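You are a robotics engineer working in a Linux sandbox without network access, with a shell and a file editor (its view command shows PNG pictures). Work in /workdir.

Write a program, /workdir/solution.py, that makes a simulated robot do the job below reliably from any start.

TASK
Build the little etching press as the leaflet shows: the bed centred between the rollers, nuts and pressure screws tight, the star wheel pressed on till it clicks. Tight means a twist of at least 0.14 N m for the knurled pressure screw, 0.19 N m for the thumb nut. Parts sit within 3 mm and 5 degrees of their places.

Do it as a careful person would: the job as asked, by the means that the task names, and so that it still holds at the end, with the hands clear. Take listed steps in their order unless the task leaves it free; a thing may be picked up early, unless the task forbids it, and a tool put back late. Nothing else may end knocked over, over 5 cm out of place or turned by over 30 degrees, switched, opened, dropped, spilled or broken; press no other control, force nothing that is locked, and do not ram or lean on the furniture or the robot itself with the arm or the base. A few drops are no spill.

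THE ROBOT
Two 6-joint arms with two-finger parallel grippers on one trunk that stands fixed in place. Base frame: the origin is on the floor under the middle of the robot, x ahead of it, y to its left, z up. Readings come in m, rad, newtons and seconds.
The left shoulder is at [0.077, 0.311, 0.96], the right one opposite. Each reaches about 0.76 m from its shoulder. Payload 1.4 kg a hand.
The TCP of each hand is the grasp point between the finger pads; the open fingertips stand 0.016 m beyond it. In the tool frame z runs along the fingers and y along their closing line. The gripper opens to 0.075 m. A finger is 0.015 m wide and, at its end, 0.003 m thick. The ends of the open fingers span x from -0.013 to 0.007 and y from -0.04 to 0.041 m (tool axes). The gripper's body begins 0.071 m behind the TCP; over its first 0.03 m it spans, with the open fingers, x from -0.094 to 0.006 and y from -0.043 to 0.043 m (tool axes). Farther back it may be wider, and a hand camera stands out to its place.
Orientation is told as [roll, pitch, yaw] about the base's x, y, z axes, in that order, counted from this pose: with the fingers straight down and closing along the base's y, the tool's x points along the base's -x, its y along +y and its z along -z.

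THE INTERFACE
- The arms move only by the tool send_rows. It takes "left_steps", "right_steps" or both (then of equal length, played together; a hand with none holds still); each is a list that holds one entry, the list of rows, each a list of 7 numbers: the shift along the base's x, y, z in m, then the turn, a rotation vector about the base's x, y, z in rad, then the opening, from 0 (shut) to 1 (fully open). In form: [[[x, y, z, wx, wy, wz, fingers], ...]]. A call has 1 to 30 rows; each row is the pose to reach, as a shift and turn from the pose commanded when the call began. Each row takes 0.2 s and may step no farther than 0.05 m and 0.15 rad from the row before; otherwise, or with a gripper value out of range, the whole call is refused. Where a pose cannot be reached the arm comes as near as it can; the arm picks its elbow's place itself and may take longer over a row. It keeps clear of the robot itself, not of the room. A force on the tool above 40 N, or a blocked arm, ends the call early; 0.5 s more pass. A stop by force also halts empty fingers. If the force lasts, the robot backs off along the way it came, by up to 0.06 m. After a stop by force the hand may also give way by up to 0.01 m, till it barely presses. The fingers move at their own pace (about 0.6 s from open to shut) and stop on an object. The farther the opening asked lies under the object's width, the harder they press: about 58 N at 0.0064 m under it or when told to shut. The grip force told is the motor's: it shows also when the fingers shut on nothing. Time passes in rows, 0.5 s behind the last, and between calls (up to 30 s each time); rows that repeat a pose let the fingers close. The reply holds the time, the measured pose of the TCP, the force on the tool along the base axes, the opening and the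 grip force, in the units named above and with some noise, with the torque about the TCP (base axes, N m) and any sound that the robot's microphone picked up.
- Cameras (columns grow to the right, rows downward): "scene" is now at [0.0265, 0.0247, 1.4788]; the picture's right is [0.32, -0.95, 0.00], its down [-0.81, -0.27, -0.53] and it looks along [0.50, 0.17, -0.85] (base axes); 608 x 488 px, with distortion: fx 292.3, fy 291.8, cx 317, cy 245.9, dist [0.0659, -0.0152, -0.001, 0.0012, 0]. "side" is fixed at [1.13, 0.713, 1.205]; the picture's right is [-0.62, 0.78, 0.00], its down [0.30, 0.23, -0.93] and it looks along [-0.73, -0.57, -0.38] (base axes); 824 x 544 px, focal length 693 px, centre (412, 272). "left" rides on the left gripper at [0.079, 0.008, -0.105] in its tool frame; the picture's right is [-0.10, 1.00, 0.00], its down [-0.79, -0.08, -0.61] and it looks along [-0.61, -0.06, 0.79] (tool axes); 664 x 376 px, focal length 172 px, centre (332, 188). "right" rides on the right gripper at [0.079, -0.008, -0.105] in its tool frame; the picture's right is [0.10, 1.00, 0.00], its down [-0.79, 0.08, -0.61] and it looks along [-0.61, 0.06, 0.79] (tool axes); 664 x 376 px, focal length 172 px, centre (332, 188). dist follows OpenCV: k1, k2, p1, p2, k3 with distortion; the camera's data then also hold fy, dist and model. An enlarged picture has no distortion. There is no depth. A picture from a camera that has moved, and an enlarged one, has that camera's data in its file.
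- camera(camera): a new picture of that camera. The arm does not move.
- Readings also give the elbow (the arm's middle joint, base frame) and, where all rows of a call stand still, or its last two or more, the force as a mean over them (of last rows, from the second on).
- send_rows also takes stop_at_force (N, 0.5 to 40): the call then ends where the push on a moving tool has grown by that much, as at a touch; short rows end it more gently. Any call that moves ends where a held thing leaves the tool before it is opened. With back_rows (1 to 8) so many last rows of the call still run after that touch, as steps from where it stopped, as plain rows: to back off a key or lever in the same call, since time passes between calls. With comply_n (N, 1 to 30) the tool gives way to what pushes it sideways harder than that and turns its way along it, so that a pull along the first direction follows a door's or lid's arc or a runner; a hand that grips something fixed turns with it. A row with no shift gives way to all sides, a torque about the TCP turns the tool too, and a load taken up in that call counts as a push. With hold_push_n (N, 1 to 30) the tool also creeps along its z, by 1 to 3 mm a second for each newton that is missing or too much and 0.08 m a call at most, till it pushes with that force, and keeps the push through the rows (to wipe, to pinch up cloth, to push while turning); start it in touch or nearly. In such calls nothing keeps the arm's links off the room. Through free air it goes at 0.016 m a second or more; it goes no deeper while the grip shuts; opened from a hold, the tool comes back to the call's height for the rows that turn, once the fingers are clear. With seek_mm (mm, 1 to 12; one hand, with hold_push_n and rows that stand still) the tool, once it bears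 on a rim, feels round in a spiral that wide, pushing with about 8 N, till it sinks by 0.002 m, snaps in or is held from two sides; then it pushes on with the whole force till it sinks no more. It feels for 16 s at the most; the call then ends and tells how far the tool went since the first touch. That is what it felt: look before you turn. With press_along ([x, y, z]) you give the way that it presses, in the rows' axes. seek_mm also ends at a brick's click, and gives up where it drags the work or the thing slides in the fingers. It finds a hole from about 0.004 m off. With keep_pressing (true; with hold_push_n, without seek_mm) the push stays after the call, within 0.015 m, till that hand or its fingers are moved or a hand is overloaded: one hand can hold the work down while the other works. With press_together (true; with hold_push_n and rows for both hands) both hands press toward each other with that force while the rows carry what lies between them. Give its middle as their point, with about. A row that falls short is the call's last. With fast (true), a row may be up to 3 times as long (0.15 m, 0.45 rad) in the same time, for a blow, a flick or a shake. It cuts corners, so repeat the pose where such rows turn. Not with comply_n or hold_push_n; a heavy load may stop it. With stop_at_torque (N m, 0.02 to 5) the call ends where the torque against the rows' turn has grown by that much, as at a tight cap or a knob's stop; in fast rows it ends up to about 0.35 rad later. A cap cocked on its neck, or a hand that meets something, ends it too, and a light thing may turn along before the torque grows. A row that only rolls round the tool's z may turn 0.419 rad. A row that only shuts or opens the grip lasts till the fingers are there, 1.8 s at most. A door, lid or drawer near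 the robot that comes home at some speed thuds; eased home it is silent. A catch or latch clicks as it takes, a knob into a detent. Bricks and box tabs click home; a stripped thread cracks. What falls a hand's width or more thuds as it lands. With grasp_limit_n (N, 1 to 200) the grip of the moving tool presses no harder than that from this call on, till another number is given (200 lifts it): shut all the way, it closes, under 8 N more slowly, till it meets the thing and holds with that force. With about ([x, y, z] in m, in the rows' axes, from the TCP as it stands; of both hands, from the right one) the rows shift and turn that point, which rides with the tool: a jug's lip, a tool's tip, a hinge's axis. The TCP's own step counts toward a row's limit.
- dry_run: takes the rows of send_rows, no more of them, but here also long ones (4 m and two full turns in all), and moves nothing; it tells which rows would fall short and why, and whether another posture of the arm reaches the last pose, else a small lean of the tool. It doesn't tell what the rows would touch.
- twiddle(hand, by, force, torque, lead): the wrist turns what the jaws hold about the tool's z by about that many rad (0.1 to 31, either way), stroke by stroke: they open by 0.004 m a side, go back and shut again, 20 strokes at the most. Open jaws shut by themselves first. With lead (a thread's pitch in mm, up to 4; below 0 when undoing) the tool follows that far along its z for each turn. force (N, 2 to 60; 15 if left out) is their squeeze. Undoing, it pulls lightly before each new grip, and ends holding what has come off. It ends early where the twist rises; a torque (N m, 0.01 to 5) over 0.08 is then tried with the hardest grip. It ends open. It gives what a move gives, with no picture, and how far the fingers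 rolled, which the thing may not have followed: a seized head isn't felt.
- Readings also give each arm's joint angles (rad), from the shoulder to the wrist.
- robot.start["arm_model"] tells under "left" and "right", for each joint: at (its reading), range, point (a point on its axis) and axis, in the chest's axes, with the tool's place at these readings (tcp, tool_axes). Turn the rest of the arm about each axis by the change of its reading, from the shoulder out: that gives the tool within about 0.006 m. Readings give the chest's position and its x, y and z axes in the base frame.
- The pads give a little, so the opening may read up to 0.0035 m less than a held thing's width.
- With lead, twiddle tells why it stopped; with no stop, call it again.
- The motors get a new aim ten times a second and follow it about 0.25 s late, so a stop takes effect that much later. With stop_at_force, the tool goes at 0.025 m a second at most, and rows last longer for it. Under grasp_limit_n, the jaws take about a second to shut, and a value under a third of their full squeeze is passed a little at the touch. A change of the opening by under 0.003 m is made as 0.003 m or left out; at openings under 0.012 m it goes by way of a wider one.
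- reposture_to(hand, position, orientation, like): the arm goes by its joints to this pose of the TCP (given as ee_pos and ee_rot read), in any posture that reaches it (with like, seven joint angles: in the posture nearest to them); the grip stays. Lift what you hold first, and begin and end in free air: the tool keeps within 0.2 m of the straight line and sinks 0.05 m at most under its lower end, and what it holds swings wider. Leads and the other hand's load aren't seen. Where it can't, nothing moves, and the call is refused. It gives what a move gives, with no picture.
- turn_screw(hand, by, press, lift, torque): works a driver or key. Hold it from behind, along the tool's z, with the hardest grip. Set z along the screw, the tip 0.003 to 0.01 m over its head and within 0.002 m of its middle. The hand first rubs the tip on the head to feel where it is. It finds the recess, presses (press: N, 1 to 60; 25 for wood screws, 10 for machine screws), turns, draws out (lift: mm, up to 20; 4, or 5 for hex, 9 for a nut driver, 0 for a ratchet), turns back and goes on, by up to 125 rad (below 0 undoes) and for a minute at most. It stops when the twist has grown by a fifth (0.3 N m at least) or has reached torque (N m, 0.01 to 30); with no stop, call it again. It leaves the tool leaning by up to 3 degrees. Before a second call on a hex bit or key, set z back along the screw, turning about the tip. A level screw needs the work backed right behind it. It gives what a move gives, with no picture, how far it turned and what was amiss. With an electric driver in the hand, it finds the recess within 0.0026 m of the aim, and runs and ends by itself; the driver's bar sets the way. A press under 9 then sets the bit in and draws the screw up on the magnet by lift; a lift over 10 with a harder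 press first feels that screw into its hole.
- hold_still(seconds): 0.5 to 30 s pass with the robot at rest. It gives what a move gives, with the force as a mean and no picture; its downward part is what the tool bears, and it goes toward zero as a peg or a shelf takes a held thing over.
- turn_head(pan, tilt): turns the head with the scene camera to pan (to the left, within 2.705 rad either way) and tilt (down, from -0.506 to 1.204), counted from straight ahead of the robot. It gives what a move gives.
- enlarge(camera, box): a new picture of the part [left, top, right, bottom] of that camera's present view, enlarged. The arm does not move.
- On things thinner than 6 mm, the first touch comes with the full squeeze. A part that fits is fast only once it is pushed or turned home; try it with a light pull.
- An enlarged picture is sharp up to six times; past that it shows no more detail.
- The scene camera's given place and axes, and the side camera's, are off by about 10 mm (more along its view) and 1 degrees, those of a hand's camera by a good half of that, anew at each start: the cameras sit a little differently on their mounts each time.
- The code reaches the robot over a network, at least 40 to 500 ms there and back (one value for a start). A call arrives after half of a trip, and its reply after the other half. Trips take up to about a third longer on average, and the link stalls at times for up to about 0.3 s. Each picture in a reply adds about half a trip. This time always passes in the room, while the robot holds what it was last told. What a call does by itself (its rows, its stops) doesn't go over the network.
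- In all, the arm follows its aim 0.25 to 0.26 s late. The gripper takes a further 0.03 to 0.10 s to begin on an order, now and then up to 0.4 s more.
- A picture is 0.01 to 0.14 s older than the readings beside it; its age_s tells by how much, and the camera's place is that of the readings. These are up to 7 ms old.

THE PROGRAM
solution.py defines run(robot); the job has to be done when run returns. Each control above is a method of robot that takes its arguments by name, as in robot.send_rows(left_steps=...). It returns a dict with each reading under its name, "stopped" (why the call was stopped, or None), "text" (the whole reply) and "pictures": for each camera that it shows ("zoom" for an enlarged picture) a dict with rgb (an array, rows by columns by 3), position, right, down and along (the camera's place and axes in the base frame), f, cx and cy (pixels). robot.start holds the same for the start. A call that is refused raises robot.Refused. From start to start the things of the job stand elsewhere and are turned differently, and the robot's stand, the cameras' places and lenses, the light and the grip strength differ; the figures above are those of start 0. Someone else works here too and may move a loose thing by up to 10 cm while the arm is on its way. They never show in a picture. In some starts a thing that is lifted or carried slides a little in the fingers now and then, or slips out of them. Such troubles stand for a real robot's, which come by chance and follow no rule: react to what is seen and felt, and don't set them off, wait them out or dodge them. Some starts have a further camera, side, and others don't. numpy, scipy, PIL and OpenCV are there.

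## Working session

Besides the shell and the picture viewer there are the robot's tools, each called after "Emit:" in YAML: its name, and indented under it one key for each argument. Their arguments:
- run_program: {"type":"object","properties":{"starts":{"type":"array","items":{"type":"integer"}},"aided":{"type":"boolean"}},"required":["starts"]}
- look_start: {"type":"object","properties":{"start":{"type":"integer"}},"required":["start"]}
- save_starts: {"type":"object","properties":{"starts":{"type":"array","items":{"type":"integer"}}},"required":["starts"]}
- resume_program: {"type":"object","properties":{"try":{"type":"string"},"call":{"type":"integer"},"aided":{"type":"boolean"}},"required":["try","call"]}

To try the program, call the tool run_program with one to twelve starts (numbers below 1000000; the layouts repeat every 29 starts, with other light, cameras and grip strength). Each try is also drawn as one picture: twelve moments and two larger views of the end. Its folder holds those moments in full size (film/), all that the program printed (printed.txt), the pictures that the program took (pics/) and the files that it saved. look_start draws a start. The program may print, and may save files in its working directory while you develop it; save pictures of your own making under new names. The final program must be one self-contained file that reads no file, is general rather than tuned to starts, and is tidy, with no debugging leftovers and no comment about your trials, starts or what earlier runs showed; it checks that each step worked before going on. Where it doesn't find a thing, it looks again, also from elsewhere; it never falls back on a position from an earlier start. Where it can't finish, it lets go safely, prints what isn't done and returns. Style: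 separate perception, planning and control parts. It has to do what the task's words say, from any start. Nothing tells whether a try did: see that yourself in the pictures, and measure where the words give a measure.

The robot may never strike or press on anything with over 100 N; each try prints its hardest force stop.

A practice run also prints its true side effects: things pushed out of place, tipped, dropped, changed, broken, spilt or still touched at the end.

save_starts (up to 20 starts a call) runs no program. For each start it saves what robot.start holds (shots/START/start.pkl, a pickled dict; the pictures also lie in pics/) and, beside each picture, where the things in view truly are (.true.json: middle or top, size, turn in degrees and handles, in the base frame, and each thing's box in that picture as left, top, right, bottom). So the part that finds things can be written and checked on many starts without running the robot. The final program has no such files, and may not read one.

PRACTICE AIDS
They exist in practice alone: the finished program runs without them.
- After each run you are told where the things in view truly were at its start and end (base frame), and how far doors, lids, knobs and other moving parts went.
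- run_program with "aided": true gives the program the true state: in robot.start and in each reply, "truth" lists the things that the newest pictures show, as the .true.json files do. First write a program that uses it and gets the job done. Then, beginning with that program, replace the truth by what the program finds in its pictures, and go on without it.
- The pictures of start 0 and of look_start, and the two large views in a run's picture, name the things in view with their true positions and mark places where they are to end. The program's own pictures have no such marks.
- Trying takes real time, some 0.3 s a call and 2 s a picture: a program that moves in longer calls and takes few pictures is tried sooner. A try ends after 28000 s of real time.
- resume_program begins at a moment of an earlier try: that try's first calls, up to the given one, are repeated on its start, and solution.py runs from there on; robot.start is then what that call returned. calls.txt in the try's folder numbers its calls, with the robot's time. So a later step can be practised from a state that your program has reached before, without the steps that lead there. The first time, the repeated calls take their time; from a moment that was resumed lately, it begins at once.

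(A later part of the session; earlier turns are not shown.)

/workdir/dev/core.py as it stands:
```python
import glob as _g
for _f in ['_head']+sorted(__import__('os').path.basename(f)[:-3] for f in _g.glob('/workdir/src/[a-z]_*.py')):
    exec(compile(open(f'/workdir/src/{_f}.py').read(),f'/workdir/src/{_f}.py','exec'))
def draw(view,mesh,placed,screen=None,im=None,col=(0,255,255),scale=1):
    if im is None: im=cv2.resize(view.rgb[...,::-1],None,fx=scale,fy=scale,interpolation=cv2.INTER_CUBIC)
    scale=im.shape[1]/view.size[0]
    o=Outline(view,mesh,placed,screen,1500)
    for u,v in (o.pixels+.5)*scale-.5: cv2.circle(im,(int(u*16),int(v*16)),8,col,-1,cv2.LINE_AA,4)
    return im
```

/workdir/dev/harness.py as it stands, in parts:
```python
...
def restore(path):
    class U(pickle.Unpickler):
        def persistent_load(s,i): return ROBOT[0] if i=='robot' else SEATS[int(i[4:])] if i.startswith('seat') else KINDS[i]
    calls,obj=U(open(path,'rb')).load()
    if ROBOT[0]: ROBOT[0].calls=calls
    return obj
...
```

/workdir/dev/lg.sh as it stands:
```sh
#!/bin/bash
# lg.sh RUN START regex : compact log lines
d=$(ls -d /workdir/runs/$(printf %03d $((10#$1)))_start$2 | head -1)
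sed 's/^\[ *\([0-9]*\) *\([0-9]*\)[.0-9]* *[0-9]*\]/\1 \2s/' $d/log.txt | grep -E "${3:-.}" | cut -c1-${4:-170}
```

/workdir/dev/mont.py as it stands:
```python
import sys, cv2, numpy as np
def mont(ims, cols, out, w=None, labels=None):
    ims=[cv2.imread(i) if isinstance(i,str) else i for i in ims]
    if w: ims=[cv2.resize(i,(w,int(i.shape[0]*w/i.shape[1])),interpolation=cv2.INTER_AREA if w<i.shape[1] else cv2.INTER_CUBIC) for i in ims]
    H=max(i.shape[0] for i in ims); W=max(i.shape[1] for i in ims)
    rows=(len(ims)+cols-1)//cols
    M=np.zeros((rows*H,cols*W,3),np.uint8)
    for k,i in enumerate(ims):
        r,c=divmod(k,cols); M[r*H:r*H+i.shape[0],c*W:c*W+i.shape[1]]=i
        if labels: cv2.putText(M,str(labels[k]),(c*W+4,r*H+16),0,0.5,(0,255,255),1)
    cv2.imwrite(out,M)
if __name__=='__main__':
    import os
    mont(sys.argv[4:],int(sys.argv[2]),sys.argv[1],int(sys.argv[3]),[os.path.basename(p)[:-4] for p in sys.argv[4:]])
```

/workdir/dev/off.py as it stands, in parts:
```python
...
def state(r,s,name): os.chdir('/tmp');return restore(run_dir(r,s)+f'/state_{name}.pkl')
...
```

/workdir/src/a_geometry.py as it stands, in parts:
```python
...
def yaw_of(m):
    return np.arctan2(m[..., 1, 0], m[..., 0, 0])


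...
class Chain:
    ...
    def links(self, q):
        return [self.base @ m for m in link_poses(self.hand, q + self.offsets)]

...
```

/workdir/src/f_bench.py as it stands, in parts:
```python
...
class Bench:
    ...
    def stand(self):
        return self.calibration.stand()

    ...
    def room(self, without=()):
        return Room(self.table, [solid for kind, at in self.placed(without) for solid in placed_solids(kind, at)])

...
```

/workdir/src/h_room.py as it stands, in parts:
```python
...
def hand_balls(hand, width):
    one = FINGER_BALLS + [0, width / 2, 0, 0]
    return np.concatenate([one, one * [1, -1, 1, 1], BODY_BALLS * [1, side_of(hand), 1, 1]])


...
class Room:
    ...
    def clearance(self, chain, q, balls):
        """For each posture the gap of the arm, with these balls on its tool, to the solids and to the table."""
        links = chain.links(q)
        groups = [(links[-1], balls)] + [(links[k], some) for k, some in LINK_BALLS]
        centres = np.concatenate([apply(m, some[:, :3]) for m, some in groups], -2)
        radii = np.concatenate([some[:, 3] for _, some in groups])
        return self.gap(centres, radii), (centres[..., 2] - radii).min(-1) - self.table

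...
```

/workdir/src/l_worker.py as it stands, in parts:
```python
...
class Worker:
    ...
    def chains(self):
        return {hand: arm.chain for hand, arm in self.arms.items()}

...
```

```bash
cd /workdir; cat src/m_threads.py src/n_wheel.py
```

```text
# ======================================================================================
# Control: nuts and screws. The wrist can't stand over them, so the whole hand swings about the thread.
# ======================================================================================
class Thread:
    """In mm the pitch, how far over its seat the thread takes hold, and from where on it surely hasn't; tight in N m."""

    def __init__(self, pitch, catch, amiss, tight):
        self.pitch, self.catch, self.amiss, self.tight = pitch / 1000, catch / 1000, amiss / 1000, tight


THREADS = {NUT: Thread(1.0, 6.2, 6.8, 0.19), SCREW: Thread(1.25, 6.7, 10, 0.14)}
QUICK_STEP, TURN_STEP, SLOW_STEP = 0.28, 0.2, 0.13
FIRST_TURN, HOLDING_TURN, SEATED = 45 * DEG, 20 * DEG, 0.001
TURN_GRIP, RESISTANCE = 36, 0.1


def dip_onto_thread(worker, arm, seat, turn, stand):
    """Lets the held nut or screw down from just over its thread, and bears on it lightly."""
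    catch, point = THREADS[seat.kind].catch, arm.grip[:3, 3]
    goal = arm.dipped(arm.tool, point, worker.height(arm, seat, stand) - seat.entry + 0.004)
    for force in (0, 1.5, 3):
        if worker.height(arm, seat, stand) > max(catch, seat.entry - 0.003):
            arm.press(goal, point, -force * EZ)
            log('dip', force, rel(arm, seat, turn, stand), arm.force)
    if catch + 0.003 < worker.height(arm, seat, stand) < seat.entry - 0.002:
        arm.press(moved(stand @ seat.at @ turn @ inverse(arm.grip), catch * EZ), point, -1.5 * EZ)
        log('down', rel(arm, seat, turn, stand), arm.force)


def start_thread(worker, arm):
    """Gives the held part a part of a turn where there is room; tells whether it then stands a light pull."""
    point, yaw = arm.grip[:3, 3], heading(arm.tool)
    at = pose(position=apply(arm.tool, point))
    stroke = Stroke(worker.bench, arm.chain, arm.held, at, 0, (inverse(pose(rot_z(yaw), at[:3, 3])) @ arm.tool)[None])
    if not (stroke.worth and stroke.end < yaw < stroke.begin + 0.2):
        return True
    postures = arm.chain.joints(stroke.tools(at, swing(yaw, max(stroke.end, yaw - FIRST_TURN), SLOW_STEP)))
    arm.follow(postures, lead=np.array([arm.bend(q, point, -3 * EZ) for q in postures]), free=False)
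    if yaw - stroke.end < HOLDING_TURN:
        return True
    arm.press(moved(arm.tool, 0.004 * EZ), point, 3 * EZ)
    log('first turn', (yaw - stroke.end) / DEG, 'rise', (apply(arm.tool, point)[2] - at[2, 3]) * 1000, arm.force)
    return apply(arm.tool, point)[2] - at[2, 3] < 0.005


def put_on_thread(worker, arm, seat, for_good=True):
    """Stands the held nut or screw on its thread and lets it go; for good, it first gets a part of a turn."""
    thread, turn = THREADS[seat.kind], worker.bring(arm, seat)
    stand = worker.seen_stand(arm)
    for aside in worker.asides(arm):
        stand = worker.line_up(arm, seat, turn, stand, aside)
        dip_onto_thread(worker, arm, seat, turn, stand)
        stand = worker.sight(arm, seat, stand)
        log('seen', rel(arm, seat, turn, stand))
        truth(worker, arm, seat, 'pressed')
        if worker.height(arm, seat, stand) < thread.amiss and (not for_good or start_thread(worker, arm)):
            break
        worker.draw_back(arm, seat, stand)
    else:
        raise Mishap(f"the {seat.kind.name} does not find its thread")
    thing = worker.release(arm, TURN_HOVER * EZ)
    thing.at, thing.fitted = moved(seat.at if for_good else stand @ seat.at, thread.catch * EZ), for_good
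    truth(worker, arm, seat, 'released')


class Turner:
    """Runs down and tightens a nut or a screw that is on its thread, with the hand that swings best there."""

    def __init__(self, worker, thing, seat):
        self.worker, self.thing, self.seat, self.thread = worker, thing, seat, THREADS[thing.kind]
        self.at = worker.bench.stand @ thing.at
        self.stroke = max((Stroke(worker.bench, chain, thing, self.at, self.height, thing.kind.grasps)
                           for chain in worker.chains.values()), key=lambda stroke: stroke.worth)
        if not self.stroke.worth:
            raise Mishap(f"no hand can turn the {thing.kind.name}")
        self.arm, self.opening = worker.arms[self.stroke.hand], thing.kind.width + TURN_SPARE + 0.002
        self.middle, self.span = (self.stroke.begin + self.stroke.end) / 2, self.stroke.begin - self.stroke.end
        self.idle, self.deeper = [0.06], 0.0
        log('stroke', self.arm.hand, self.stroke.begin/DEG, self.stroke.end/DEG, math.acos(-self.stroke.grasp[2,2])/DEG)

    @property
    def height(self):
        return max(self.thing.at[2, 3] - self.seat.at[2, 3], 0)

    @property
    def barely_on(self):
        return self.height > self.thread.catch - 0.7 * self.thread.pitch

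    def look(self, stand=None):
        """Measures where the part is; given the stand's pose, also how far it is over its seat."""
        kind, eyes = self.thing.kind, self.worker.eyes
        shot = eyes.shot_of(self.arm, kind, moved(self.at, -0.004 * EZ), 0.012)
        seen = eyes.closely(shot, kind.mesh, self.at, variances([0.0015, 0.0015, 0.003], [0.01, 0.01, 0.001]),
                            shot.screen(self.worker.bench, kind, self.at, [self.thing]), 0.008)
        if seen is None or not eyes.coloured(shot, kind, seen):
            return False
        self.at = pose(self.at[:3, :3], seen[:3, 3])
        if stand is not None:
            nearby = eyes.stand_nearby(shot, stand)
            home = (stand if nearby is None else nearby) @ self.seat.at
            self.thing.at = moved(self.seat.at, (self.at[2, 3] - home[2, 3]) * EZ)
            log('height', (apply(inverse(home), self.at[:3, 3]) * 1000).round(1))
        return True

    def inspect(self):
        """With the hand over the part, measures how far that still has to go."""
        arm = self.arm
        arm.set_fingers(self.opening)
        if apart(arm.tool, self.at)[0] < 0.06:
            arm.straight(moved(arm.tool, TURN_HOVER * EZ), 0.012)
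        self.worker.travel(arm, arm.chain.joints(moved(self.stroke.tools(self.at, self.middle), TURN_HOVER * EZ)))
        stand = self.worker.seen_stand(arm)
        self.at = stand @ self.thing.at
        if not self.look(stand):
            self.worker.bench.things.remove(self.thing)
            raise Mishap(f"the {self.thing.kind.name} is not on its thread")

    def swing_back(self, yaw):
        """Opens the fingers, swings the hand back to a heading and notes how deep the part lies between them."""
        arm = self.arm
        now = self.middle + wrap(heading(arm.tool) - self.middle)
        back = arm.chain.joints(self.stroke.tools(self.at, swing(now, yaw, QUICK_STEP)))
        arm.follow([arm.q, arm.q, *back], self.opening, fast=True)
        log('  back', ((apply(arm.tool, PINCH) - apply(self.stroke.tools(self.at, yaw), PINCH)) * 1000).round(1))
        self.look()
        arm.settle(self.stroke.tools(self.at, yaw), PINCH, slackness((3, 3, 2.5), (4, 4, 15)), 2)
        self.deeper = (apply(arm.tool, PINCH) - self.at[:3, 3]) @ rot_z(yaw)[:, 0]

    def turn(self, begin, end, grip):
        """Grips and turns; returns the twist beyond that of a free turn, or None if the fingers slid off."""
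        arm, slowly = self.arm, self.barely_on
        tools = self.stroke.tools(self.at, swing(begin, end, SLOW_STEP if slowly else TURN_STEP), self.deeper)
        forth = [arm.q] * (3 if arm.opening else 0) + list(arm.chain.joints(tools))
        push = np.array([arm.bend(q, PINCH, -2 * EZ * slowly) for q in forth])
        ran = arm.follow(forth, 0.0, push, free=False, fast=True, grasp_limit_n=grip)
        astray = apply(arm.tool, PINCH) - apply(tools[-1], PINCH)
        log('  forth', (begin - end) / DEG, (astray * 1000).round(1), 'F', arm.force, 'M', arm.moment[2], 'w %.4f' % arm.width, arm.reply[arm.hand + '_grasp_force'], 'h %.1f' % (self.height * 1000))
        truth(self.worker, arm, self.seat, 'turn' if self.height > 0.0003 else 'stop')
        drop = min(self.thread.pitch * (begin - end) / (2 * math.pi), self.height)
        self.at, self.thing.at = moved(self.at, -drop * EZ), moved(self.thing.at, -drop * EZ)
        if not ran or arm.width < self.thing.kind.width - 0.004 or norm(astray[:2]) > 0.009:
            return None
        twist = arm.moment[2] - np.median(self.idle)
        if twist < RESISTANCE:
            self.idle.append(arm.moment[2])
        return twist

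    def turn_until(self, wanted, yaws, grip=TURN_GRIP):
        """One stroke with halts at the headings; tells whether the twist was reached, or gives None."""
        self.swing_back(yaws[0])
        for begin, end in zip(yaws, yaws[1:]):
            twist = self.turn(begin, end, grip)
            if twist is None or twist > wanted:
                return None if twist is None else True
        return False

    def run_down(self):
        """Long strokes, near the seat bit by bit; tells whether the part then resists."""
        a_stroke = self.thread.pitch * self.span / (2 * math.pi)
        for _ in range(int((1.1 * self.height + 0.001) / a_stroke) + 1):
            bits = 1 if self.height > a_stroke + 0.0003 else int(self.span / (35 * DEG)) + 1
            resists = self.turn_until(RESISTANCE, np.linspace(self.stroke.begin, self.stroke.end, bits + 1))
            if resists is not False:
                return bool(resists) or self.height < SEATED
        return False

    def tighten(self):
        """Winds the wrist up in small steps; tells whether the twist got safely over the tight one."""
        yaws = self.middle + np.linspace(1, -1, 8) * min(0.2, self.span / 2)
        return any(self.turn_until(self.thread.tight + 0.07, yaws, grip) for grip in (40, 45, 50))

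    def work(self):
        tight = False
        for _ in range(8):
            self.inspect()
            if tight and self.height < SEATED:
                self.thing.at = self.seat.at
                return
            self.arm.straight(self.stroke.tools(self.at, self.middle), 0.01)
            tight = self.run_down() and self.tighten()
        raise Mishap(f"the {self.thing.kind.name} does not get tight")
# ======================================================================================
# Control: the star wheel. One hand pushes it on while the other holds the stand from the far side.
# ======================================================================================
WHEEL_PUSHES = (6, 12, 18, 24, 29, 34, 38, 42)
STAND_FRICTION = 9


def clicks(arm):
    return "click" in arm.heard or "snap" in arm.heard


def lean_on_stand(worker, arm):
    """Brings the shut fingers to the stand's side; returns the tool's pose there, or None if that can't be."""
    tool, out = brace(worker.bench, arm.chain), worker.bench.stand[:3, 1]
    if tool is not None:
        worker.move(arm, arm.chain.joints(moved(tool, 0.035 * out)), 0.002)
        arm.straight(moved(tool, 0.008 * out), 0.01)
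        arm.settle(moved(tool, 0.008 * out), FINGERTIP, slackness((2, 3, 2), (5, 5, 5)), 2)
        arm.press(moved(tool, -0.002 * out), FINGERTIP, -2 * out, 5)
        log('brace', (apply(inverse(worker.bench.stand), apply(arm.tool, FINGERTIP)) * 1000).round(1), arm.force, tool[:3, 2])
    return tool


def enter_wheel(worker, arm, seat, turn):
    """Slips the held wheel over the end of the shaft; returns the stand's pose as seen from there."""
    stand = worker.seen_stand(arm)
    for aside in worker.asides(arm):
        out = stand[:3, :3] @ seat.out
        stand = worker.line_up(arm, seat, turn, stand, aside - out * (aside @ out))
        truth(worker, arm, seat, 'before')
        goal = moved(arm.tool, (seat.entry - 0.007 - worker.height(arm, seat, stand)) * out)
        for force in (0, 3):
            arm.press(goal, arm.grip[:3, 3], -force * out, 4)
            log('enter', force, rel(arm, seat, turn, stand), arm.force)
        stand = worker.sight(arm, seat, stand)
        log('seen', rel(arm, seat, turn, stand))
        truth(worker, arm, seat, 'entered')
        if worker.height(arm, seat, stand) < seat.entry - 0.004:
            return stand
        worker.draw_back(arm, seat, stand)
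    raise Mishap("the star wheel does not find the shaft")


def push_wheel(arm, other, home, brace_tool, out):
    """Pushes harder and harder, with the other hand taking up the force; tells whether the wheel clicked."""
    point, clicked = arm.grip[:3, 3], clicks(arm)
    for force in WHEEL_PUSHES:
        if brace_tool is not None and force > STAND_FRICTION:
            other.press(brace_tool, FINGERTIP, (force - STAND_FRICTION) * out)
        ran = arm.press(home, point, -force * out, 4, hold=2)
        log('push', force, (pose_twist(inverse(home @ arm.grip) @ arm.tool @ arm.grip) * 1000).round(1), arm.force, other.force, arm.heard)
        clicked = clicked or clicks(arm) or clicks(other)
        if clicked or not ran:
            break
    arm.press(home, point, -STAND_FRICTION * out)
    if brace_tool is not None:
        other.press(brace_tool, FINGERTIP, np.zeros(3))
    arm.press(home, point, np.zeros(3))
    return clicked


def press_wheel_on(worker, arm, seat):
    """Pushes the held wheel onto the shaft until it clicks."""
    other = next(a for a in worker.arms.values() if a is not arm)
    turn = worker.bring(arm, seat)
    brace_tool = lean_on_stand(worker, other)
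    out = worker.bench.stand[:3, :3] @ seat.out
    try:
        stand = enter_wheel(worker, arm, seat, turn)
        for _ in range(3):
            if push_wheel(arm, other, stand @ seat.at @ turn @ inverse(arm.grip), brace_tool, out):
                break
            stand = worker.sight(arm, seat, worker.seen_stand(arm))
        else:
            if worker.height(arm, seat, stand) > 0.002:
                worker.draw_back(arm, seat, stand)
                raise Mishap("the star wheel does not click")
            print("the star wheel is seen to be home, but no click was heard")
    finally:
        if brace_tool is not None:
            other.straight(moved(brace_tool, -0.035 * out), 0.012)
    thing = worker.release(arm, 0.035 * out)
    thing.at, thing.fitted = seat.at, True
    truth(worker, arm, seat, 'released')
```

```bash
cd /workdir/dev; for s in 0 1 9 13 17 20; do echo == $s; ./lg.sh 39 $s 'MISHAP|STOP|ABORT|MOVED|DONE|TRANSFER.*\[' 110; done
```

```text
== 0
1 3s MOVED press stand [424.0, 134.0, 825.0, 95.0]
106 147s DONE long drive roller [0.0, 0.0]
129 183s MOVED press bed [423.0, 133.0, 842.0, -85.0]
136 192s DONE bed [0.0, 0.0]
172 252s DONE short pressure roller [0.0, 0.0]
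202 298s DONE bearing block [0.0, 59.0]
234 349s DONE bearing block [0.0, -59.0]
249 377s STOP stopped in row 16 (left hand): the held thing left the tool; the commanded pose is now the measu
250 378s MISHAP the left arm was stopped on its way
402 593s MISHAP the bridge does not go in
457 669s DONE bridge [0.0, 59.0]
457 669s TRANSFER bridge left 0.605 makeshift [0.54, 0.36] tilt 50.000
517 757s DONE bridge [0.0, -59.0]
734 1119s DONE thumb nut [44.0, 59.0]
849 1351s DONE thumb nut [44.0, -59.0]
861 1371s STOP stopped in row 5 (right hand): the held thing left the tool; the commanded pose is now the meas
862 1372s MISHAP the right arm was stopped on its way
1000 1566s MISHAP the thumb nut does not find its thread
1168 1858s DONE thumb nut [-44.0, 59.0]
1278 2081s DONE thumb nut [-44.0, -59.0]
1370 2285s DONE pressure screw [0.0, 59.0]
1474 2509s DONE pressure screw [0.0, -59.0]
1525 2598s DONE star wheel [0.0, -70.0]
== 1
1 3s MOVED press stand [525.0, 59.0, 825.0, -91.0]
66 64s TRANSFER long drive roller left 1.202  [0.34, 0.06] tilt 21.091
115 154s DONE long drive roller [0.0, 0.0]
137 186s MOVED press bed [525.0, 60.0, 841.0, -91.0]
142 191s DONE bed [0.0, 0.0]
177 244s DONE short pressure roller [0.0, 0.0]
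208 284s DONE bearing block [0.0, 59.0]
240 327s DONE bearing block [0.0, -59.0]
273 371s DONE bridge [0.0, 59.0]
316 425s DONE bridge [0.0, -59.0]
500 711s DONE thumb nut [44.0, 59.0]
669 987s DONE thumb nut [44.0, -59.0]
781 1199s DONE thumb nut [-44.0, -59.0]
911 1435s DONE thumb nut [-44.0, 59.0]
1034 1663s DONE pressure screw [0.0, 59.0]
1154 1883s DONE pressure screw [0.0, -59.0]
1156 1888s MISHAP the star wheel is not where it was
1211 1972s DONE star wheel [0.0, -70.0]
== 9
1 3s MOVED press stand [579.0, 79.0, 825.0, -85.0]
100 140s DONE long drive roller [0.0, 0.0]
126 181s MOVED press bed [578.0, 79.0, 842.0, -85.0]
131 186s DONE bed [0.0, 0.0]
170 251s DONE short pressure roller [0.0, 0.0]
204 303s DONE bearing block [0.0, -59.0]
204 303s TRANSFER bearing block right 0.681  [0.42, -0.18] tilt 15.000
253 385s DONE bearing block [0.0, 59.0]
255 391s MISHAP the bridge is not where it was
297 452s DONE bridge [0.0, 59.0]
297 452s TRANSFER bridge left 0.156 makeshift [0.62, 0.42] tilt 50.000
320 489s MISHAP the bridge did not stay where it was put
373 560s DONE bridge [0.0, -59.0]
500 802s DONE thumb nut [44.0, 59.0]
769 1239s DONE thumb nut [44.0, -59.0]
929 1529s DONE thumb nut [-44.0, -59.0]
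1039 1761s DONE thumb nut [-44.0, 59.0]
1165 2010s DONE pressure screw [0.0, 59.0]
1309 2269s DONE pressure screw [0.0, -59.0]
1360 2352s DONE star wheel [0.0, -70.0]
== 13
1 3s MOVED press stand [619.0, 142.0, 825.0, -96.0]
99 112s DONE long drive roller [0.0, 0.0]
130 154s MOVED press bed [619.0, 143.0, 841.0, -96.0]
136 160s DONE bed [0.0, 0.0]
173 210s DONE short pressure roller [0.0, 0.0]
206 253s DONE bearing block [0.0, -59.0]
254 314s DONE bearing block [0.0, 59.0]
313 387s MISHAP the stand is not where it was
323 395s DONE bridge [0.0, 59.0]
323 395s TRANSFER bridge left 0.383 makeshift [0.6, 0.28] tilt 50.000
378 468s DONE bridge [0.0, -59.0]
583 769s DONE thumb nut [44.0, 59.0]
791 1075s DONE thumb nut [44.0, -59.0]
950 1329s DONE thumb nut [-44.0, 59.0]
1071 1547s DONE thumb nut [-44.0, -59.0]
1169 1678s MISHAP the pressure screw is not where it was
1604 2405s DONE pressure screw [0.0, 59.0]
1645 2539s MISHAP no pressure screw is in sight
1696 2683s MISHAP no pressure screw is in sight
1749 2824s MISHAP no pressure screw is in sight
1749 2824s ABORT
== 17
1 3s MOVED press stand [584.0, -20.0, 825.0, -97.0]
97 122s DONE long drive roller [0.0, 0.0]
134 181s MOVED press bed [583.0, -19.0, 841.0, -97.0]
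140 187s DONE bed [0.0, 0.0]
171 237s DONE short pressure roller [0.0, 0.0]
213 294s DONE bearing block [0.0, 59.0]
260 357s DONE bearing block [0.0, -59.0]
260 357s TRANSFER bridge left 0.288 makeshift [0.56, 0.44] tilt 50.000
320 447s DONE bridge [0.0, 59.0]
320 447s TRANSFER bridge left 0.210 makeshift [0.44, 0.14] tilt 50.000
345 489s MISHAP the bridge did not stay where it was put
354 499s TRANSFER bridge left 0.740  [0.44, 0.14] tilt 5.000
412 586s DONE bridge [0.0, -59.0]
536 739s MISHAP the thumb nut does not find its thread
801 1122s DONE thumb nut [44.0, -59.0]
801 1122s TRANSFER thumb nut right 0.916  [0.42, -0.16] tilt 15.000
1015 1453s MOVED press stand [583.0, -18.0, 825.0, -97.0]
1015 1453s MOVED press bed [581.0, -17.0, 841.0, -96.0]
1050 1509s DONE thumb nut [44.0, 59.0]
1170 1735s DONE thumb nut [-44.0, -59.0]
1290 1960s DONE thumb nut [-44.0, 59.0]
1420 2201s DONE pressure screw [0.0, 59.0]
1535 2418s DONE pressure screw [0.0, -59.0]
1578 2483s MOVED press bed [580.0, -15.0, 841.0, -96.0]
1592 2503s DONE star wheel [0.0, -70.0]
== 20
1 3s MOVED press stand [421.0, 146.0, 825.0, -89.0]
66 71s TRANSFER long drive roller left 1.267  [0.42, 0.56] tilt 16.732
117 171s DONE long drive roller [0.0, 0.0]
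134 196s STOP stopped in row 8 (left hand): the held thing left the tool; the commanded pose is now the measur
136 197s MISHAP the bed is not in the hand
163 237s STOP stopped in row 2 (left hand): the arm was blocked (hand on something outside); the commanded pos
164 237s MISHAP the fingers missed the bed
174 255s MISHAP the bed is not where it was
174 255s ABORT
```

```bash
cd /workdir/dev; ./lg.sh 39 0 . 200 | awk '$1>=243 && $1<=262' | head -50; grep -h "left the tool" ../runs/039_start0/log.txt | head -2; echo; ./lg.sh 39 20 . 220 | awk '$1>=125 && $1<=175' | grep -v "lying.*scene" | head -70
```

```text
243 366s close 104 left bridge 0.72 n404 f608 [-2.7, 1.5, 0.6, 8.3, -7.3, 1.1]
245 369s take 0.000 [-0.6, -0.6, 0.4, -4.2, 6.7, -1.2] [-0.7, 0.8, -0.5]
246 370s width 0.021 [0.5, -0.3, 0.3]
247 373s lifted [0.9, -2.0, -0.8, 4.8, 6.8, -2.3] [1.0, 0.4, -1.3] [-0.01, -0.01, -0.02] [1.54, -2.69, 1.33, 9.96, 0.48, -0.08]
248 373s close 105 left bridge 0.75 n391 f594 [-0.0, -0.1, 0.5, 13.3, -7.6, -0.2]
248 373s bring ease 1.000
249 377s STOP stopped in row 16 (left hand): the held thing left the tool; the commanded pose is now the measured one
250 378s MISHAP the left arm was stopped on its way
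250 378s SNAPSHOT mishap250 call 250
251 378s close 106 left bridge 0.30 n405 f594 None
255 386s track 107 scene 0.74 n464 f1131 innov [0.3, 0.2, 0.2, -0.0, -0.0, 2.2] resid [0.1, 0.0, 0.1, 0.0, -0.1, 0.0]
259 386s lying 108 scene bridge 0.89 e86 f1747 [495.0, 229.9, 739.0] 170.9
260 386s lying 109 scene screw holder 0.93 e125 f1752 [608.6, -253.7, 739.8] 80.3
260 386s TRANSFER bridge left 0.443  None tilt 40.000
262 394s lying 110 left bridge 0.73 e106 f615 [496.8, 228.9, 739.4] 170.8
[ 249  377.8  261] STOP stopped in row 16 (left hand): the held thing left the tool; the commanded pose is now the measured one
[ 861 1371.3 1469] STOP stopped in row 5 (right hand): the held thing left the tool; the commanded pose is now the measured one

125 184s TEXT the left forearm leant on something, up to 7 N
126 185s TEXT the left forearm leant on something, up to 17 N
126 185s take 0.000 [-0.6, 5.3, -3.0, -19.8, -9.6, -5.5] [-1.8, 0.0, 1.5]
127 185s close 63 left bed 0.68 n1015 f280 [-2.0, -1.1, -0.9, 5.1, 10.1, -3.6]
128 187s TEXT the left forearm leant on something, up to 10 N
129 189s TEXT the left forearm leant on something, up to 17 N
130 190s TEXT the left forearm leant on something, up to 15 N
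131 191s TEXT the left forearm leant on something, up to 16 N
132 193s TEXT the left forearm leant on something, up to 18 N
132 193s take 0.000 [-0.1, 7.5, -1.7, -2.1, -15.6, -14.4] [-1.0, 1.9, 2.5]
133 194s TEXT the left forearm leant on something, up to 13 N
133 194s width 0.010 [-1.1, 0.4, 0.5]
134 196s STOP stopped in row 8 (left hand): the held thing left the tool; the commanded pose is now the measured one
135 197s lifted [1.4, -7.7, 5.3, 49.1, 16.6, 6.5] [0.2, 1.0, 0.9] [-0.02, 0.01, 0.02] [3.24, 33.81, -9.0, 27.28, 2.75, 0.1]
136 197s close 64 left bed 0.47 n911 f277 None
136 197s MISHAP the bed is not in the hand
136 197s SNAPSHOT mishap136 call 136
137 197s close 65 left bed 0.47 n911 f277 None
141 207s track 66 scene 0.78 n735 f1119 innov [-0.3, -0.2, -0.1, -0.0, 0.1, -0.2] resid [-0.1, -0.0, -0.0, -0.0, 0.1, -0.0]
146 207s TRANSFER bed left 1.137  None tilt 5.000
148 217s lying 69 left bed 0.75 e310 f307 [391.2, 302.2, 741.0] -179.0
149 219s take 0.022 [2.7, -15.6, 6.9, 67.9, 19.3, 7.2] [1.0, 0.2, 0.5]
150 219s close 70 left bed 0.71 n1058 f314 [-0.1, -1.1, -0.1, -4.2, -3.2, 4.3]
153 224s TEXT the left forearm leant on something, up to 9 N
154 226s TEXT the left forearm leant on something, up to 13 N
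155 227s TEXT the left forearm leant on something, up to 14 N
155 227s take 0.000 [10.9, -12.1, -9.8, 81.9, 89.0, 13.1] [-2.8, -1.6, 18.9]
156 227s close 71 left bed 0.80 n1031 f310 [-3.1, -7.6, -4.2, -4.1, -13.8, -5.6]
157 227s lying 72 left bed 0.81 e331 f279 [394.1, 311.1, 736.8] -179.1
158 230s TEXT the left forearm leant on something, up to 16 N
159 232s TEXT the left forearm leant on something, up to 12 N
160 233s TEXT the left forearm leant on something, up to 14 N
161 234s TEXT the left forearm leant on something, up to 17 N
162 236s TEXT the left forearm leant on something, up to 18 N
162 236s take 0.000 [14.1, -10.4, -13.0, 67.5, 97.5, 4.9] [-4.1, -0.9, 25.2]
163 237s STOP stopped in row 2 (left hand): the arm was blocked (hand on something outside); the commanded pose is now the measured one
164 237s TEXT stops so far: 1
164 237s width 0.000 [0.6, -0.8, 3.5]
164 237s MISHAP the fingers missed the bed
164 237s SNAPSHOT mishap164 call 164
165 239s TEXT stops so far: 1
166 241s TEXT stops so far: 1
167 247s TEXT stops so far: 1
168 247s track 73 scene 0.78 n736 f1118 innov [0.0, 0.1, 0.0, -0.0, 0.1, -1.1] resid [0.0, 0.0, 0.0, 0.0, -0.0, -0.0]
172 247s TRANSFER bed left 1.200  None tilt 15.000
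173 255s TEXT stops so far: 1
174 255s lying 75 left bed 0.50 e58 f293 [401.5, 321.8, 737.0] 179.4
174 255s MISHAP the bed is not where it was
174 255s SNAPSHOT mishap174 call 174
174 255s ABORT
```

```bash
cd /workdir/dev; ls ../runs/039_start20 ../runs/039_start20/film | head -40; awk '$1>=118 && $1<=135' ../runs/039_start20/moves.txt | cut -c1-150; awk '$1>=147 && $1<=156' ../runs/039_start20/moves.txt | cut -c1-150;  ./lg.sh 39 20 . 200 | awk '$1>=117 && $1<=125'; grep -c "leant" ../runs/0*/log.txt | grep -v ":0"
```

```text
../runs/039_start20:
calls.txt
film
film.png
log.txt
moves.txt
ov
pics
printed.txt
solution.py
state_0.pkl
state_1.pkl
state_mishap136.pkl
state_mishap164.pkl
state_mishap174.pkl

../runs/039_start20/film:
00_0s.png
01_16s.png
02_40s.png
03_58s.png
04_76s.png
05_101s.png
06_112s.png
07_133s.png
08_156s.png
09_186s.png
10_220s.png
11_256s.png
118 l 15 1 q   269   225  2368   593  1685 -1299 | step  -128   219   171   297   338   -92 | err     3     1     3    -5     1    -2 | bias     1    
120 l 4 1 q   262   274  2397   517  1685 -1308 | step    -7    50    28   -78    -1    -6 | err     0    -1     1     2    -0    -3 | bias     1     
122 l 5 1 q   255   341  2417   397  1685 -1302 | step    -4    82    21  -105     0     3 | err    -3   -15    -0   -15     1     3 | bias     2     
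123 l 2 1 q   255   339  2418   402  1681 -1306 | step     0    14     0    16    -4    -3 | err    -0   -16     1   -11    -0    -1 | bias     2     
124 l 2 1 q   255   340  2417   403  1684 -1304 | step     0    15     0    11     0     0 | err    -0   -14    -1   -10     3     2 | bias     2    1
125 l 2 1 q   254   341  2416   406  1679 -1307 | step     0    15     0    11    -4    -2 | err    -1   -14    -1    -9    -1    -1 | bias     2    1
126 l 2 1 q   253   344  2414   407  1681 -1306 | step     0    15     0    10     0     0 | err    -1   -12    -2    -9     2     1 | bias     2    2
128 l 3 1 q   257   346  2415   397  1683 -1305 | step    10    11    13    -2     4     3 | err    -7    -9   -12    -8    -2    -2 | bias     4    2
129 l 2 1 q   254   347  2411   409  1678 -1305 | step     0    14     0    25    -7     0 | err    -2   -13    -4   -12     2     1 | bias     4    2
130 l 2 1 q   254   346  2410   412  1678 -1307 | step     4    17     0    17     0     0 | err    -4   -17    -1   -14     0    -2 | bias     6    3
131 l 2 1 q   256   347  2410   413  1680 -1303 | step     5    18     0    15     0     3 | err    -3   -17    -0   -14     2     1 | bias     7    3
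132 l 2 1 q   247   361  2398   420  1671 -1306 | step     0    16     0    15    -6    -1 | err    -9    -2   -12    -8    -4    -2 | bias     7    3
133 l 3 0 q   245   361  2397   420  1671 -1306 | step     0     0     0     0     0     0 | err    -1    -0    -1     0     0     0 | bias     7    3
135 l 7 1 q   247   258  2343   629  1674 -1306 | step    -1  -137   -45   181     0    -1 | err     3    34    -9    27     3     0 | bias     7    3
147 l 25 1 q   271   223  2415   622  1686 -1285 | step  1184   201   743  -729    61 -1322 | err     7    36     2    35     2     5 | bias     6    
149 l 5 1 q   265   273  2455   530  1684 -1294 | step   -11    16    34  -124    -1   -12 | err     5    34     6    31    -1     3 | bias     4    3
151 l 5 1 q   264   300  2453   504  1731 -1293 | step    -8    52    15  -137     1    -2 | err     7   -25   -17   111    47     2 | bias     2    3
152 l 2 1 q   274   319  2434   524  1745 -1282 | step     0    37     0   -88   -38     0 | err    10   -18   -19   109    51    11 | bias     2    3
153 l 2 1 q   273   326  2427   533  1745 -1283 | step    -8    32     0   -87   -48    -2 | err     8   -24    -7    95    49     2 | bias    -1    4
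154 l 2 1 q   273   333  2425   533  1746 -1281 | step    -8    29     0   -87   -49     0 | err     8   -22    -2    87    49     1 | bias    -4    4
155 l 2 1 q   273   336  2426   532  1745 -1282 | step    -7    24     0   -85   -48     0 | err     7   -22     1    83    48    -0 | bias    -6    5
117 171s close 60 left long drive roller 0.81 n185 f341 [0.5, 0.0, 0.8, -6.7, -1.9, -1.2]
117 171s seated [0.5, 0.0, 0.8, -6.7, -1.9, -1.2]
117 171s DONE long drive roller [0.0, 0.0]
117 171s SNAPSHOT 1 call 117
117 171s TRANSFER bed left 1.137  None tilt 5.000
119 175s lying 61 left bed 0.77 e280 f288 [403.7, 297.4, 741.4] 0.4
120 178s take 0.022 [0.2, -0.6, -0.0, 2.3, 0.6, 3.5] [-0.4, 0.4, 1.8]
121 178s close 62 left bed 0.73 n993 f293 [-0.1, 1.6, -0.2, 4.3, 2.5, 4.0]
122 180s TEXT the left forearm leant on something, up to 8 N
123 181s TEXT the left forearm leant on something, up to 6 N
124 183s TEXT the left forearm leant on something, up to 7 N
125 184s TEXT the left forearm leant on something, up to 7 N
../runs/039_start20/log.txt:19
```

View /workdir/runs/039_start20/film/09_186s.png

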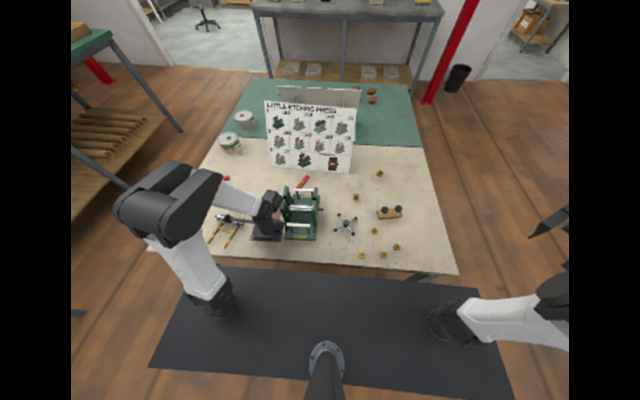

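```bash
cd /workdir/dev; cat off.py | head -40; cat > t1.py <<'E'
from off import *
b=state(39,20,'1') if 0 else None
E
python - <<'E'
import sys;sys.path.insert(0,'/workdir/dev')
from harness import *
b=restore('/workdir/runs/039_start20/state_1.pkl')
w=b.worker;ch=w.chains['left'];q=np.array([255,341,2417,397,1685,-1302])/1000
for m in ch.links(q): print(m[:3,3].round(3))
print(ch.links(q)[-1].round(2));print(b.bench.stand.round(3))
print(b.bench.room([t for t in b.bench.things if t.kind is BED]).clearance(ch,q[None],hand_balls('left',.026)))
for t in b.bench.things: print(t.kind.name,t.at[:3,3].round(3),round(yaw_of(t.at)/DEG))
E
ls ../runs/039_start20/pics | sed -n 60,75p; cat ../runs/039_start20/printed.txt | tail -30 | cut -c1-250
```

```text
from harness import *;import glob
from PIL import Image
from mont import mont
class R: calls=0;t=0
ROBOT[0]=R()
def load(f):
    j=json.load(open(f));j['rgb']=np.array(Image.open(f[:-5]+'.png').convert('RGB'));return j
def run_dir(r,s): return f'/workdir/runs/{r:03d}_start{s}'
def pic_of(r,s,call):
    d=run_dir(r,s);n=[int(l.split()[0]) for l in open(d+'/calls.txt') if l.split() and l.split()[0].isdigit() and ('enlarge' in l)]
    fs=sorted((f for f in glob.glob(d+'/pics/*_zoom.json') if not f.endswith('true.json')),key=lambda f:int(os.path.basename(f).split('_')[0]))
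    assert len(n)==len(fs),(len(n),len(fs))
    return load(fs[n.index(call)])
def state(r,s,name): os.chdir('/tmp');return restore(run_dir(r,s)+f'/state_{name}.pkl')
def show(items,cols=2,w=700):
    fs=[]
    for k,im in enumerate(items): fs.append(f'/tmp/s{k}.jpg');cv2.imwrite(fs[-1],im)
    mont(fs,cols,'/workdir/dev/v/a.png',w,list(range(len(fs))))
[0.057 0.302 0.962]
[0.076 0.297 0.962]
[0.159 0.274 1.212]
[0.302 0.238 1.006]
[0.302 0.238 0.932]
[0.302 0.238 0.932]
[0.306 0.295 0.77 ]
[[-0.02  1.    0.03  0.31]
 [ 1.    0.02  0.08  0.3 ]
 [ 0.08  0.03 -1.    0.77]
 [ 0.    0.    0.    1.  ]]
[[ 1.    -0.01   0.     0.421]
 [ 0.01   1.     0.     0.142]
 [ 0.     0.     1.     0.741]
 [ 0.     0.     0.     1.   ]]
(array([0.00891907]), array([0.0124978]))
bed [0.405 0.296 0.741] 1
bridge [0.597 0.594 0.739] 107
long drive roller [0.    0.    0.072] 0
short pressure roller [0.369 0.445 0.765] 167
bridge [0.605 0.175 0.74 ] 155
star wheel [ 0.394 -0.048  0.738] 36
bearing block [ 0.689 -0.216  0.74 ] 54
bearing block [ 0.536 -0.092  0.741] -1
pressure screw [ 0.464 -0.27   0.743] 0
pressure screw [ 0.453 -0.211  0.743] 0
thumb nut [ 0.26  -0.113  0.74 ] 0
thumb nut [ 0.268 -0.2    0.741] 0
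thumb nut [ 0.304 -0.254  0.74 ] 0
thumb nut [ 0.368 -0.17   0.739] 0
screw holder [ 0.458 -0.24   0.741] -80
roller cradle [0.332 0.454 0.739] 167
049_zoom.png
050_zoom.json
050_zoom.png
053_zoom.json
053_zoom.png
054_zoom.json
054_zoom.png
057_zoom.json
057_zoom.png
058_zoom.json
058_zoom.png
059_zoom.json
059_zoom.png
060_zoom.json
060_zoom.png
061_zoom.json
trouble: the bed is not in the hand
trouble: the fingers missed the bed
```

View /workdir/runs/039_start20/film.png

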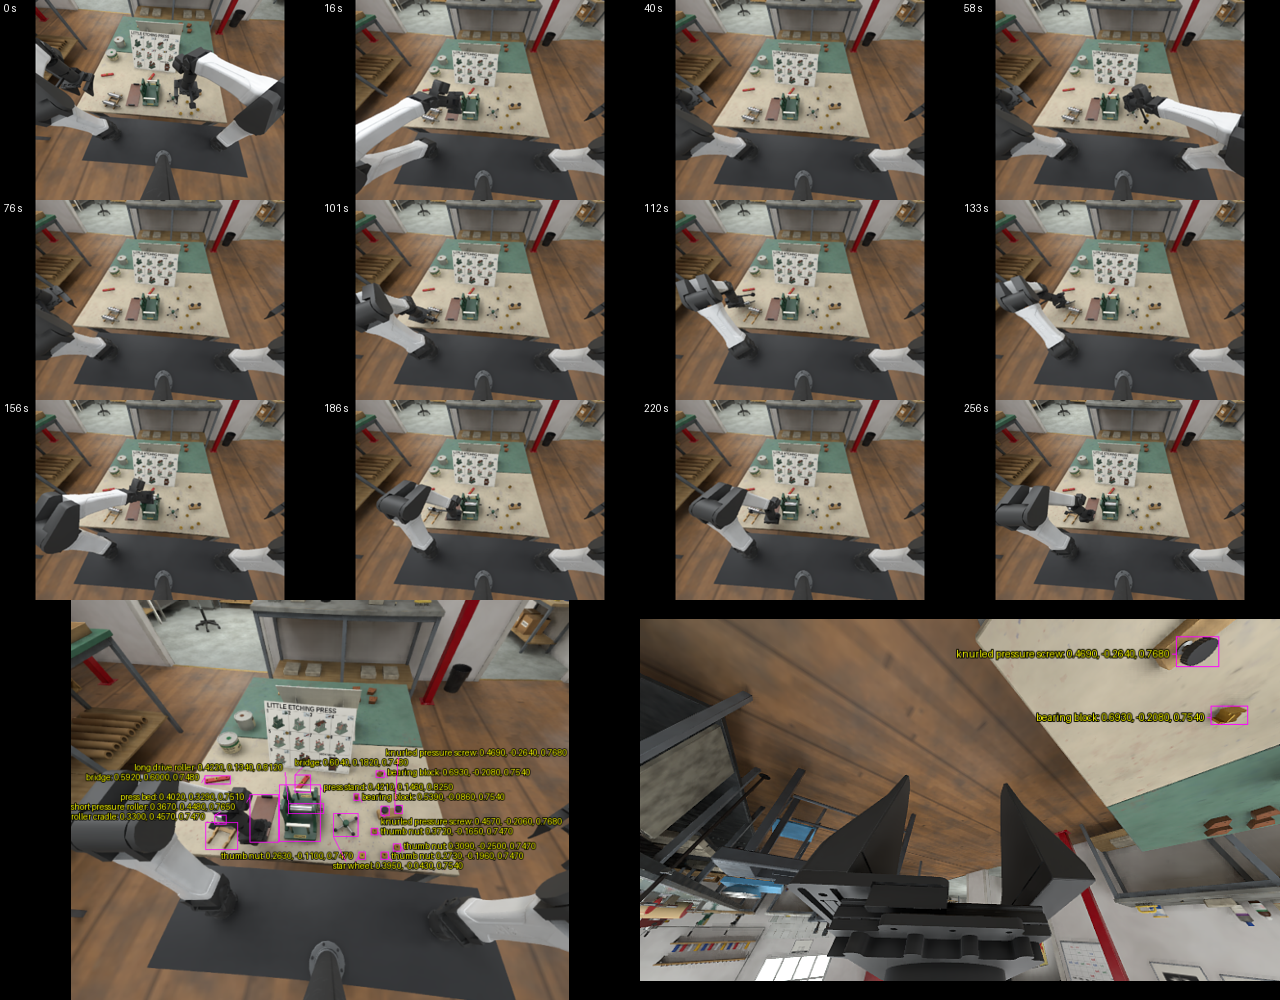

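```bash
cd /workdir/dev; ./lg.sh 39 0 . 150 | awk '$1>=262 && $1<=305' | cut -d' ' -f1,3-; echo ...; ./lg.sh 39 0 . 150 | awk '$1>=400 && $1<=457' | cut -d' ' -f1,3- | grep -v "close.*stand\|lying"
```

```text
262 lying 110 left bridge 0.73 e106 f615 [496.8, 228.9, 739.4] 170.8
263 take 0.022 [2.2, 1.2, 1.4, -4.7, 2.5, -0.0] [-0.1, -0.6, 0.6]
264 close 111 left bridge 0.63 n466 f822 [0.5, -0.6, 0.1, 0.5, 9.3, 2.7]
265 take 0.000 [0.7, 0.5, 0.1, -0.1, -0.4, 0.4] [0.1, 0.0, 1.5]
266 close 112 left bridge 0.67 n476 f963 [2.0, 0.0, 0.7, -1.8, 1.9, -4.3]
269 take 0.000 [0.4, 0.2, -0.9, -1.1, 9.6, -2.9] [0.3, 0.4, -0.7]
270 width 0.021 [0.3, -0.6, 0.7]
271 lifted [4.4, 0.0, -0.3, -0.3, 16.0, 0.1] [-0.9, -0.3, -2.1] [-0.01, 0.05, -0.01] [0.17, 1.77, 1.26, 12.96, 0.42, -0.07]
272 close 113 left bridge 0.65 n417 f945 [5.3, -0.7, 1.5, -8.9, -4.3, -4.8]
272 bring ease 1.000
274 track 114 left 0.66 n550 f287 innov [1.2, 0.3, -0.6, 0.1, -1.2, -2.0] resid [0.7, 0.2, -0.6, 0.2, -0.8, -0.4]
275 close 115 left bridge 0.69 n282 f671 [0.8, -0.8, 0.1, -5.8, -1.0, -0.7]
275 close 116 left  0.76 n559 f671 [-0.2, 0.5, 0.3, 2.3, -1.2, 3.1]
275 line [-4.8, -1.2, 3.6, 3.7, 19.0, -0.5]
278   -> [0.2, -0.3, 0.1, -5.1, -7.0, -0.8]
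279 close 117 left bridge 0.67 n289 f686 [0.0, -0.7, -0.0, -1.0, -0.9, -1.0]
279 close 118 left  0.79 n303 f686 [0.4, 0.9, 0.2, 1.3, 0.3, 2.0]
279 line [-0.2, -1.1, -0.2, -11.3, -6.5, -3.1]
283   -> [0.2, -0.5, -0.2, -9.8, -7.6, -1.8]
284 dip [1.5, -1.1, 22.5, -5.2, -6.6, 0.0] [-3.8, 1.6, 5.8]
285 coax 0 22.086 [-1.6, 0.1, 7.2]
286 coax -0.600 22.012 [2.2, -0.6, 5.2]
287 coax 0.600 23.046 [-2.8, 0.6, 7.0]
288 coax -1 22.281 [2.6, -0.3, 4.7]
289 coax 1 21.036 [-1.0, 0.2, -0.7]
291 close 119 left bridge 0.69 n260 f619 [-0.3, -0.9, -0.2, -10.5, -1.7, -0.8]
291 close 120 left  0.78 n559 f619 [-0.0, -0.6, 0.1, -1.1, -1.2, 0.8]
291 line [7.3, -1.6, 2.9, 5.7, -18.9, -1.2]
292   -> [0.4, -0.3, 0.6, -3.6, -15.1, 2.5]
293 close 121 left bridge 0.67 n283 f689 [0.6, -0.8, 0.2, -7.3, -0.8, -1.7]
293 close 122 left  0.81 n615 f689 [-0.7, -1.2, -0.3, -0.7, 0.0, -3.4]
293 line [0.2, 0.8, 1.0, -6.0, -14.3, 4.9]
294   -> [0.1, 0.2, 1.2, -8.2, -13.3, 2.9]
295 dip [3.6, 0.3, 23.3, -1.8, -12.5, 6.1] [-2.8, 0.9, 4.9]
296 coax 0 22.655 [-1.2, 0.5, 7.9]
297 coax -0.600 22.769 [2.3, 0.3, 7.4]
298 coax 0.600 23.423 [-2.2, -0.4, 6.3]
299 coax -1 22.953 [2.4, -0.9, 4.2]
300 coax 1 20.303 [-1.8, 0.3, 0.7]
302 close 123 left bridge 0.67 n262 f625 [-0.9, -0.9, 0.1, -5.6, 6.2, 0.9]
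302 close 124 left  0.78 n555 f625 [0.9, 1.4, 0.2, 0.5, -0.7, 3.7]
302 line [8.2, -1.3, 2.0, 0.1, -31.2, 6.4]
...
400 coax -1 22.317 [2.7, 0.4, 3.7]
401 coax 1 20.087 [-0.9, -0.2, 0.6]
402 MISHAP the bridge does not go in
402 SNAPSHOT mishap402 call 402
403 close 153 left bridge 0.68 n392 f912 [1.0, -0.8, 0.6, -9.6, 6.2, -2.3]
407 track 154 scene 0.75 n463 f1131 innov [-0.1, 0.1, 0.1, 0.1, 0.0, 1.1] resid [-0.0, 0.0, 0.0, 0.0, -0.0, 0.0]
411 bring ease 1.000
413 track 156 left 0.62 n547 f287 innov [0.7, -1.0, -0.3, -0.8, -1.4, -2.5] resid [0.4, -0.7, -0.3, -0.6, -1.0, -1.4]
414 close 157 left bridge 0.70 n277 f636 [-0.4, -0.9, -0.1, -8.9, 0.1, 0.4]
414 close 158 left  0.78 n558 f636 [-0.2, 0.4, 0.2, 1.5, -1.5, 2.3]
414 line [-0.6, 2.8, 4.9, 6.4, 12.3, 3.0]
416   -> [0.8, -0.0, -0.8, -2.8, -2.2, 0.3]
417 close 159 left bridge 0.70 n286 f681 [-0.3, -0.8, -0.1, -4.4, 0.5, 2.8]
417 close 160 left  0.80 n536 f681 [-0.5, 0.4, 0.1, 2.4, 0.1, -0.3]
417 line [1.6, -0.1, -1.1, -9.6, -2.8, 3.0]
418   -> [-0.0, 0.1, 0.5, -12.7, -2.8, 0.5]
419 dip [1.1, 0.7, 22.1, -8.6, 0.1, 3.5] [-2.5, 1.4, 4.2]
420 coax 0 21.689 [-2.0, 0.2, 9.7]
421 coax -0.600 21.475 [2.7, -0.9, 2.8]
422 coax 0.600 22.284 [-1.7, -0.5, 3.8]
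423 coax -1 21.962 [3.0, 0.6, 4.7]
424 coax 1 20.022 [-1.3, 0.3, 1.4]
426 close 161 left bridge 0.71 n260 f595 [-0.6, -0.8, 0.3, -7.1, 8.0, 1.8]
426 close 162 left  0.78 n542 f595 [0.8, 1.1, 0.2, 0.1, -1.1, 3.5]
426 line [9.5, -2.0, 4.8, -19.3, -39.6, -0.3]
429   -> [1.0, -0.7, -0.6, -11.9, -9.6, -1.3]
430 close 163 left bridge 0.71 n296 f682 [0.2, -0.8, 0.1, -3.4, -0.5, 2.6]
430 close 164 left  0.80 n535 f682 [-0.5, -0.2, -0.2, 0.7, 0.7, -2.2]
430 line [1.1, -0.4, -0.4, -16.3, -9.8, 1.8]
430   -> [1.1, -0.4, -0.4, -16.3, -9.8, 1.8]
431 dip [1.5, 0.3, 22.6, -14.6, -7.8, 3.9] [-1.9, 0.9, 4.6]
432 coax 0 22.226 [-1.3, 0.1, 7.6]
433 coax -0.600 21.971 [2.9, -0.8, 3.7]
434 coax 0.600 22.699 [-2.1, 0.1, 5.1]
435 coax -1 22.240 [2.1, -1.0, 3.8]
436 coax 1 23.846 [-2.0, 0.0, 3.4]
438 close 165 left bridge 0.71 n283 f652 [-0.6, -0.9, -0.1, -8.8, 0.2, 5.0]
438 close 166 left  0.82 n573 f652 [0.9, 0.2, 0.2, -1.4, -1.4, 1.8]
438 line [2.3, -1.3, 2.5, -18.3, -29.4, -2.2]
441   -> [-0.4, -0.1, 0.4, -19.4, -15.4, 1.0]
442 close 167 left bridge 0.69 n299 f689 [0.8, -0.8, 0.2, -5.9, -1.8, 1.3]
442 close 168 left  0.81 n307 f689 [-0.2, 0.5, -0.1, 1.6, 0.4, -0.1]
442 line [-1.0, -0.3, 0.6, -23.9, -14.1, -2.6]
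442   -> [-1.0, -0.3, 0.6, -23.9, -14.1, -2.6]
443 dip [-1.1, -0.5, 22.5, -19.0, -10.1, -1.9] [-4.3, -0.1, 5.7]
444 coax 0 22.309 [-1.7, 0.9, 7.2]
445 coax -0.600 22.212 [1.9, 1.0, 3.4]
446 coax 0.600 23.035 [-2.1, 0.1, 5.9]
447 coax -1 18.982 [5.4, 0.3, -1.0]
448 coax 1 12.400 [-1.5, 0.8, 0.1]
449 lower 0.003 [-4.3, 1.2, 1.7, 6.0, 14.0, -2.8] [-4.2, -1.9, 2.8]
450 press 0 [-4.2, 1.6, 1.2, 5.8, 13.0, -0.8] [-2.3, 0.3, 6.3]
451 press 2 [-4.8, 1.3, 1.1, 7.7, 14.8, -3.6] [-3.0, 0.4, 9.8]
452 press 4 [-4.5, 2.1, 1.2, 8.0, 14.7, -3.6] [-4.6, -0.4, 12.1]
456 track 169 left 0.65 n533 f295 innov [0.3, -0.4, -0.4, -0.9, -0.2, -3.9] resid [0.1, -0.4, -0.4, -0.7, -0.1, -1.7]
457 close 170 left bridge 0.80 n425 f726 [-0.2, 0.3, 0.7, 6.3, -5.3, -5.3]
457 seated [-0.2, 0.3, 0.7, 6.3, -5.3, -5.3]
457 DONE bridge [0.0, 59.0]
457 SNAPSHOT 6 call 457
457 TRANSFER bridge left 0.605 makeshift [0.54, 0.36] tilt 50.000
```

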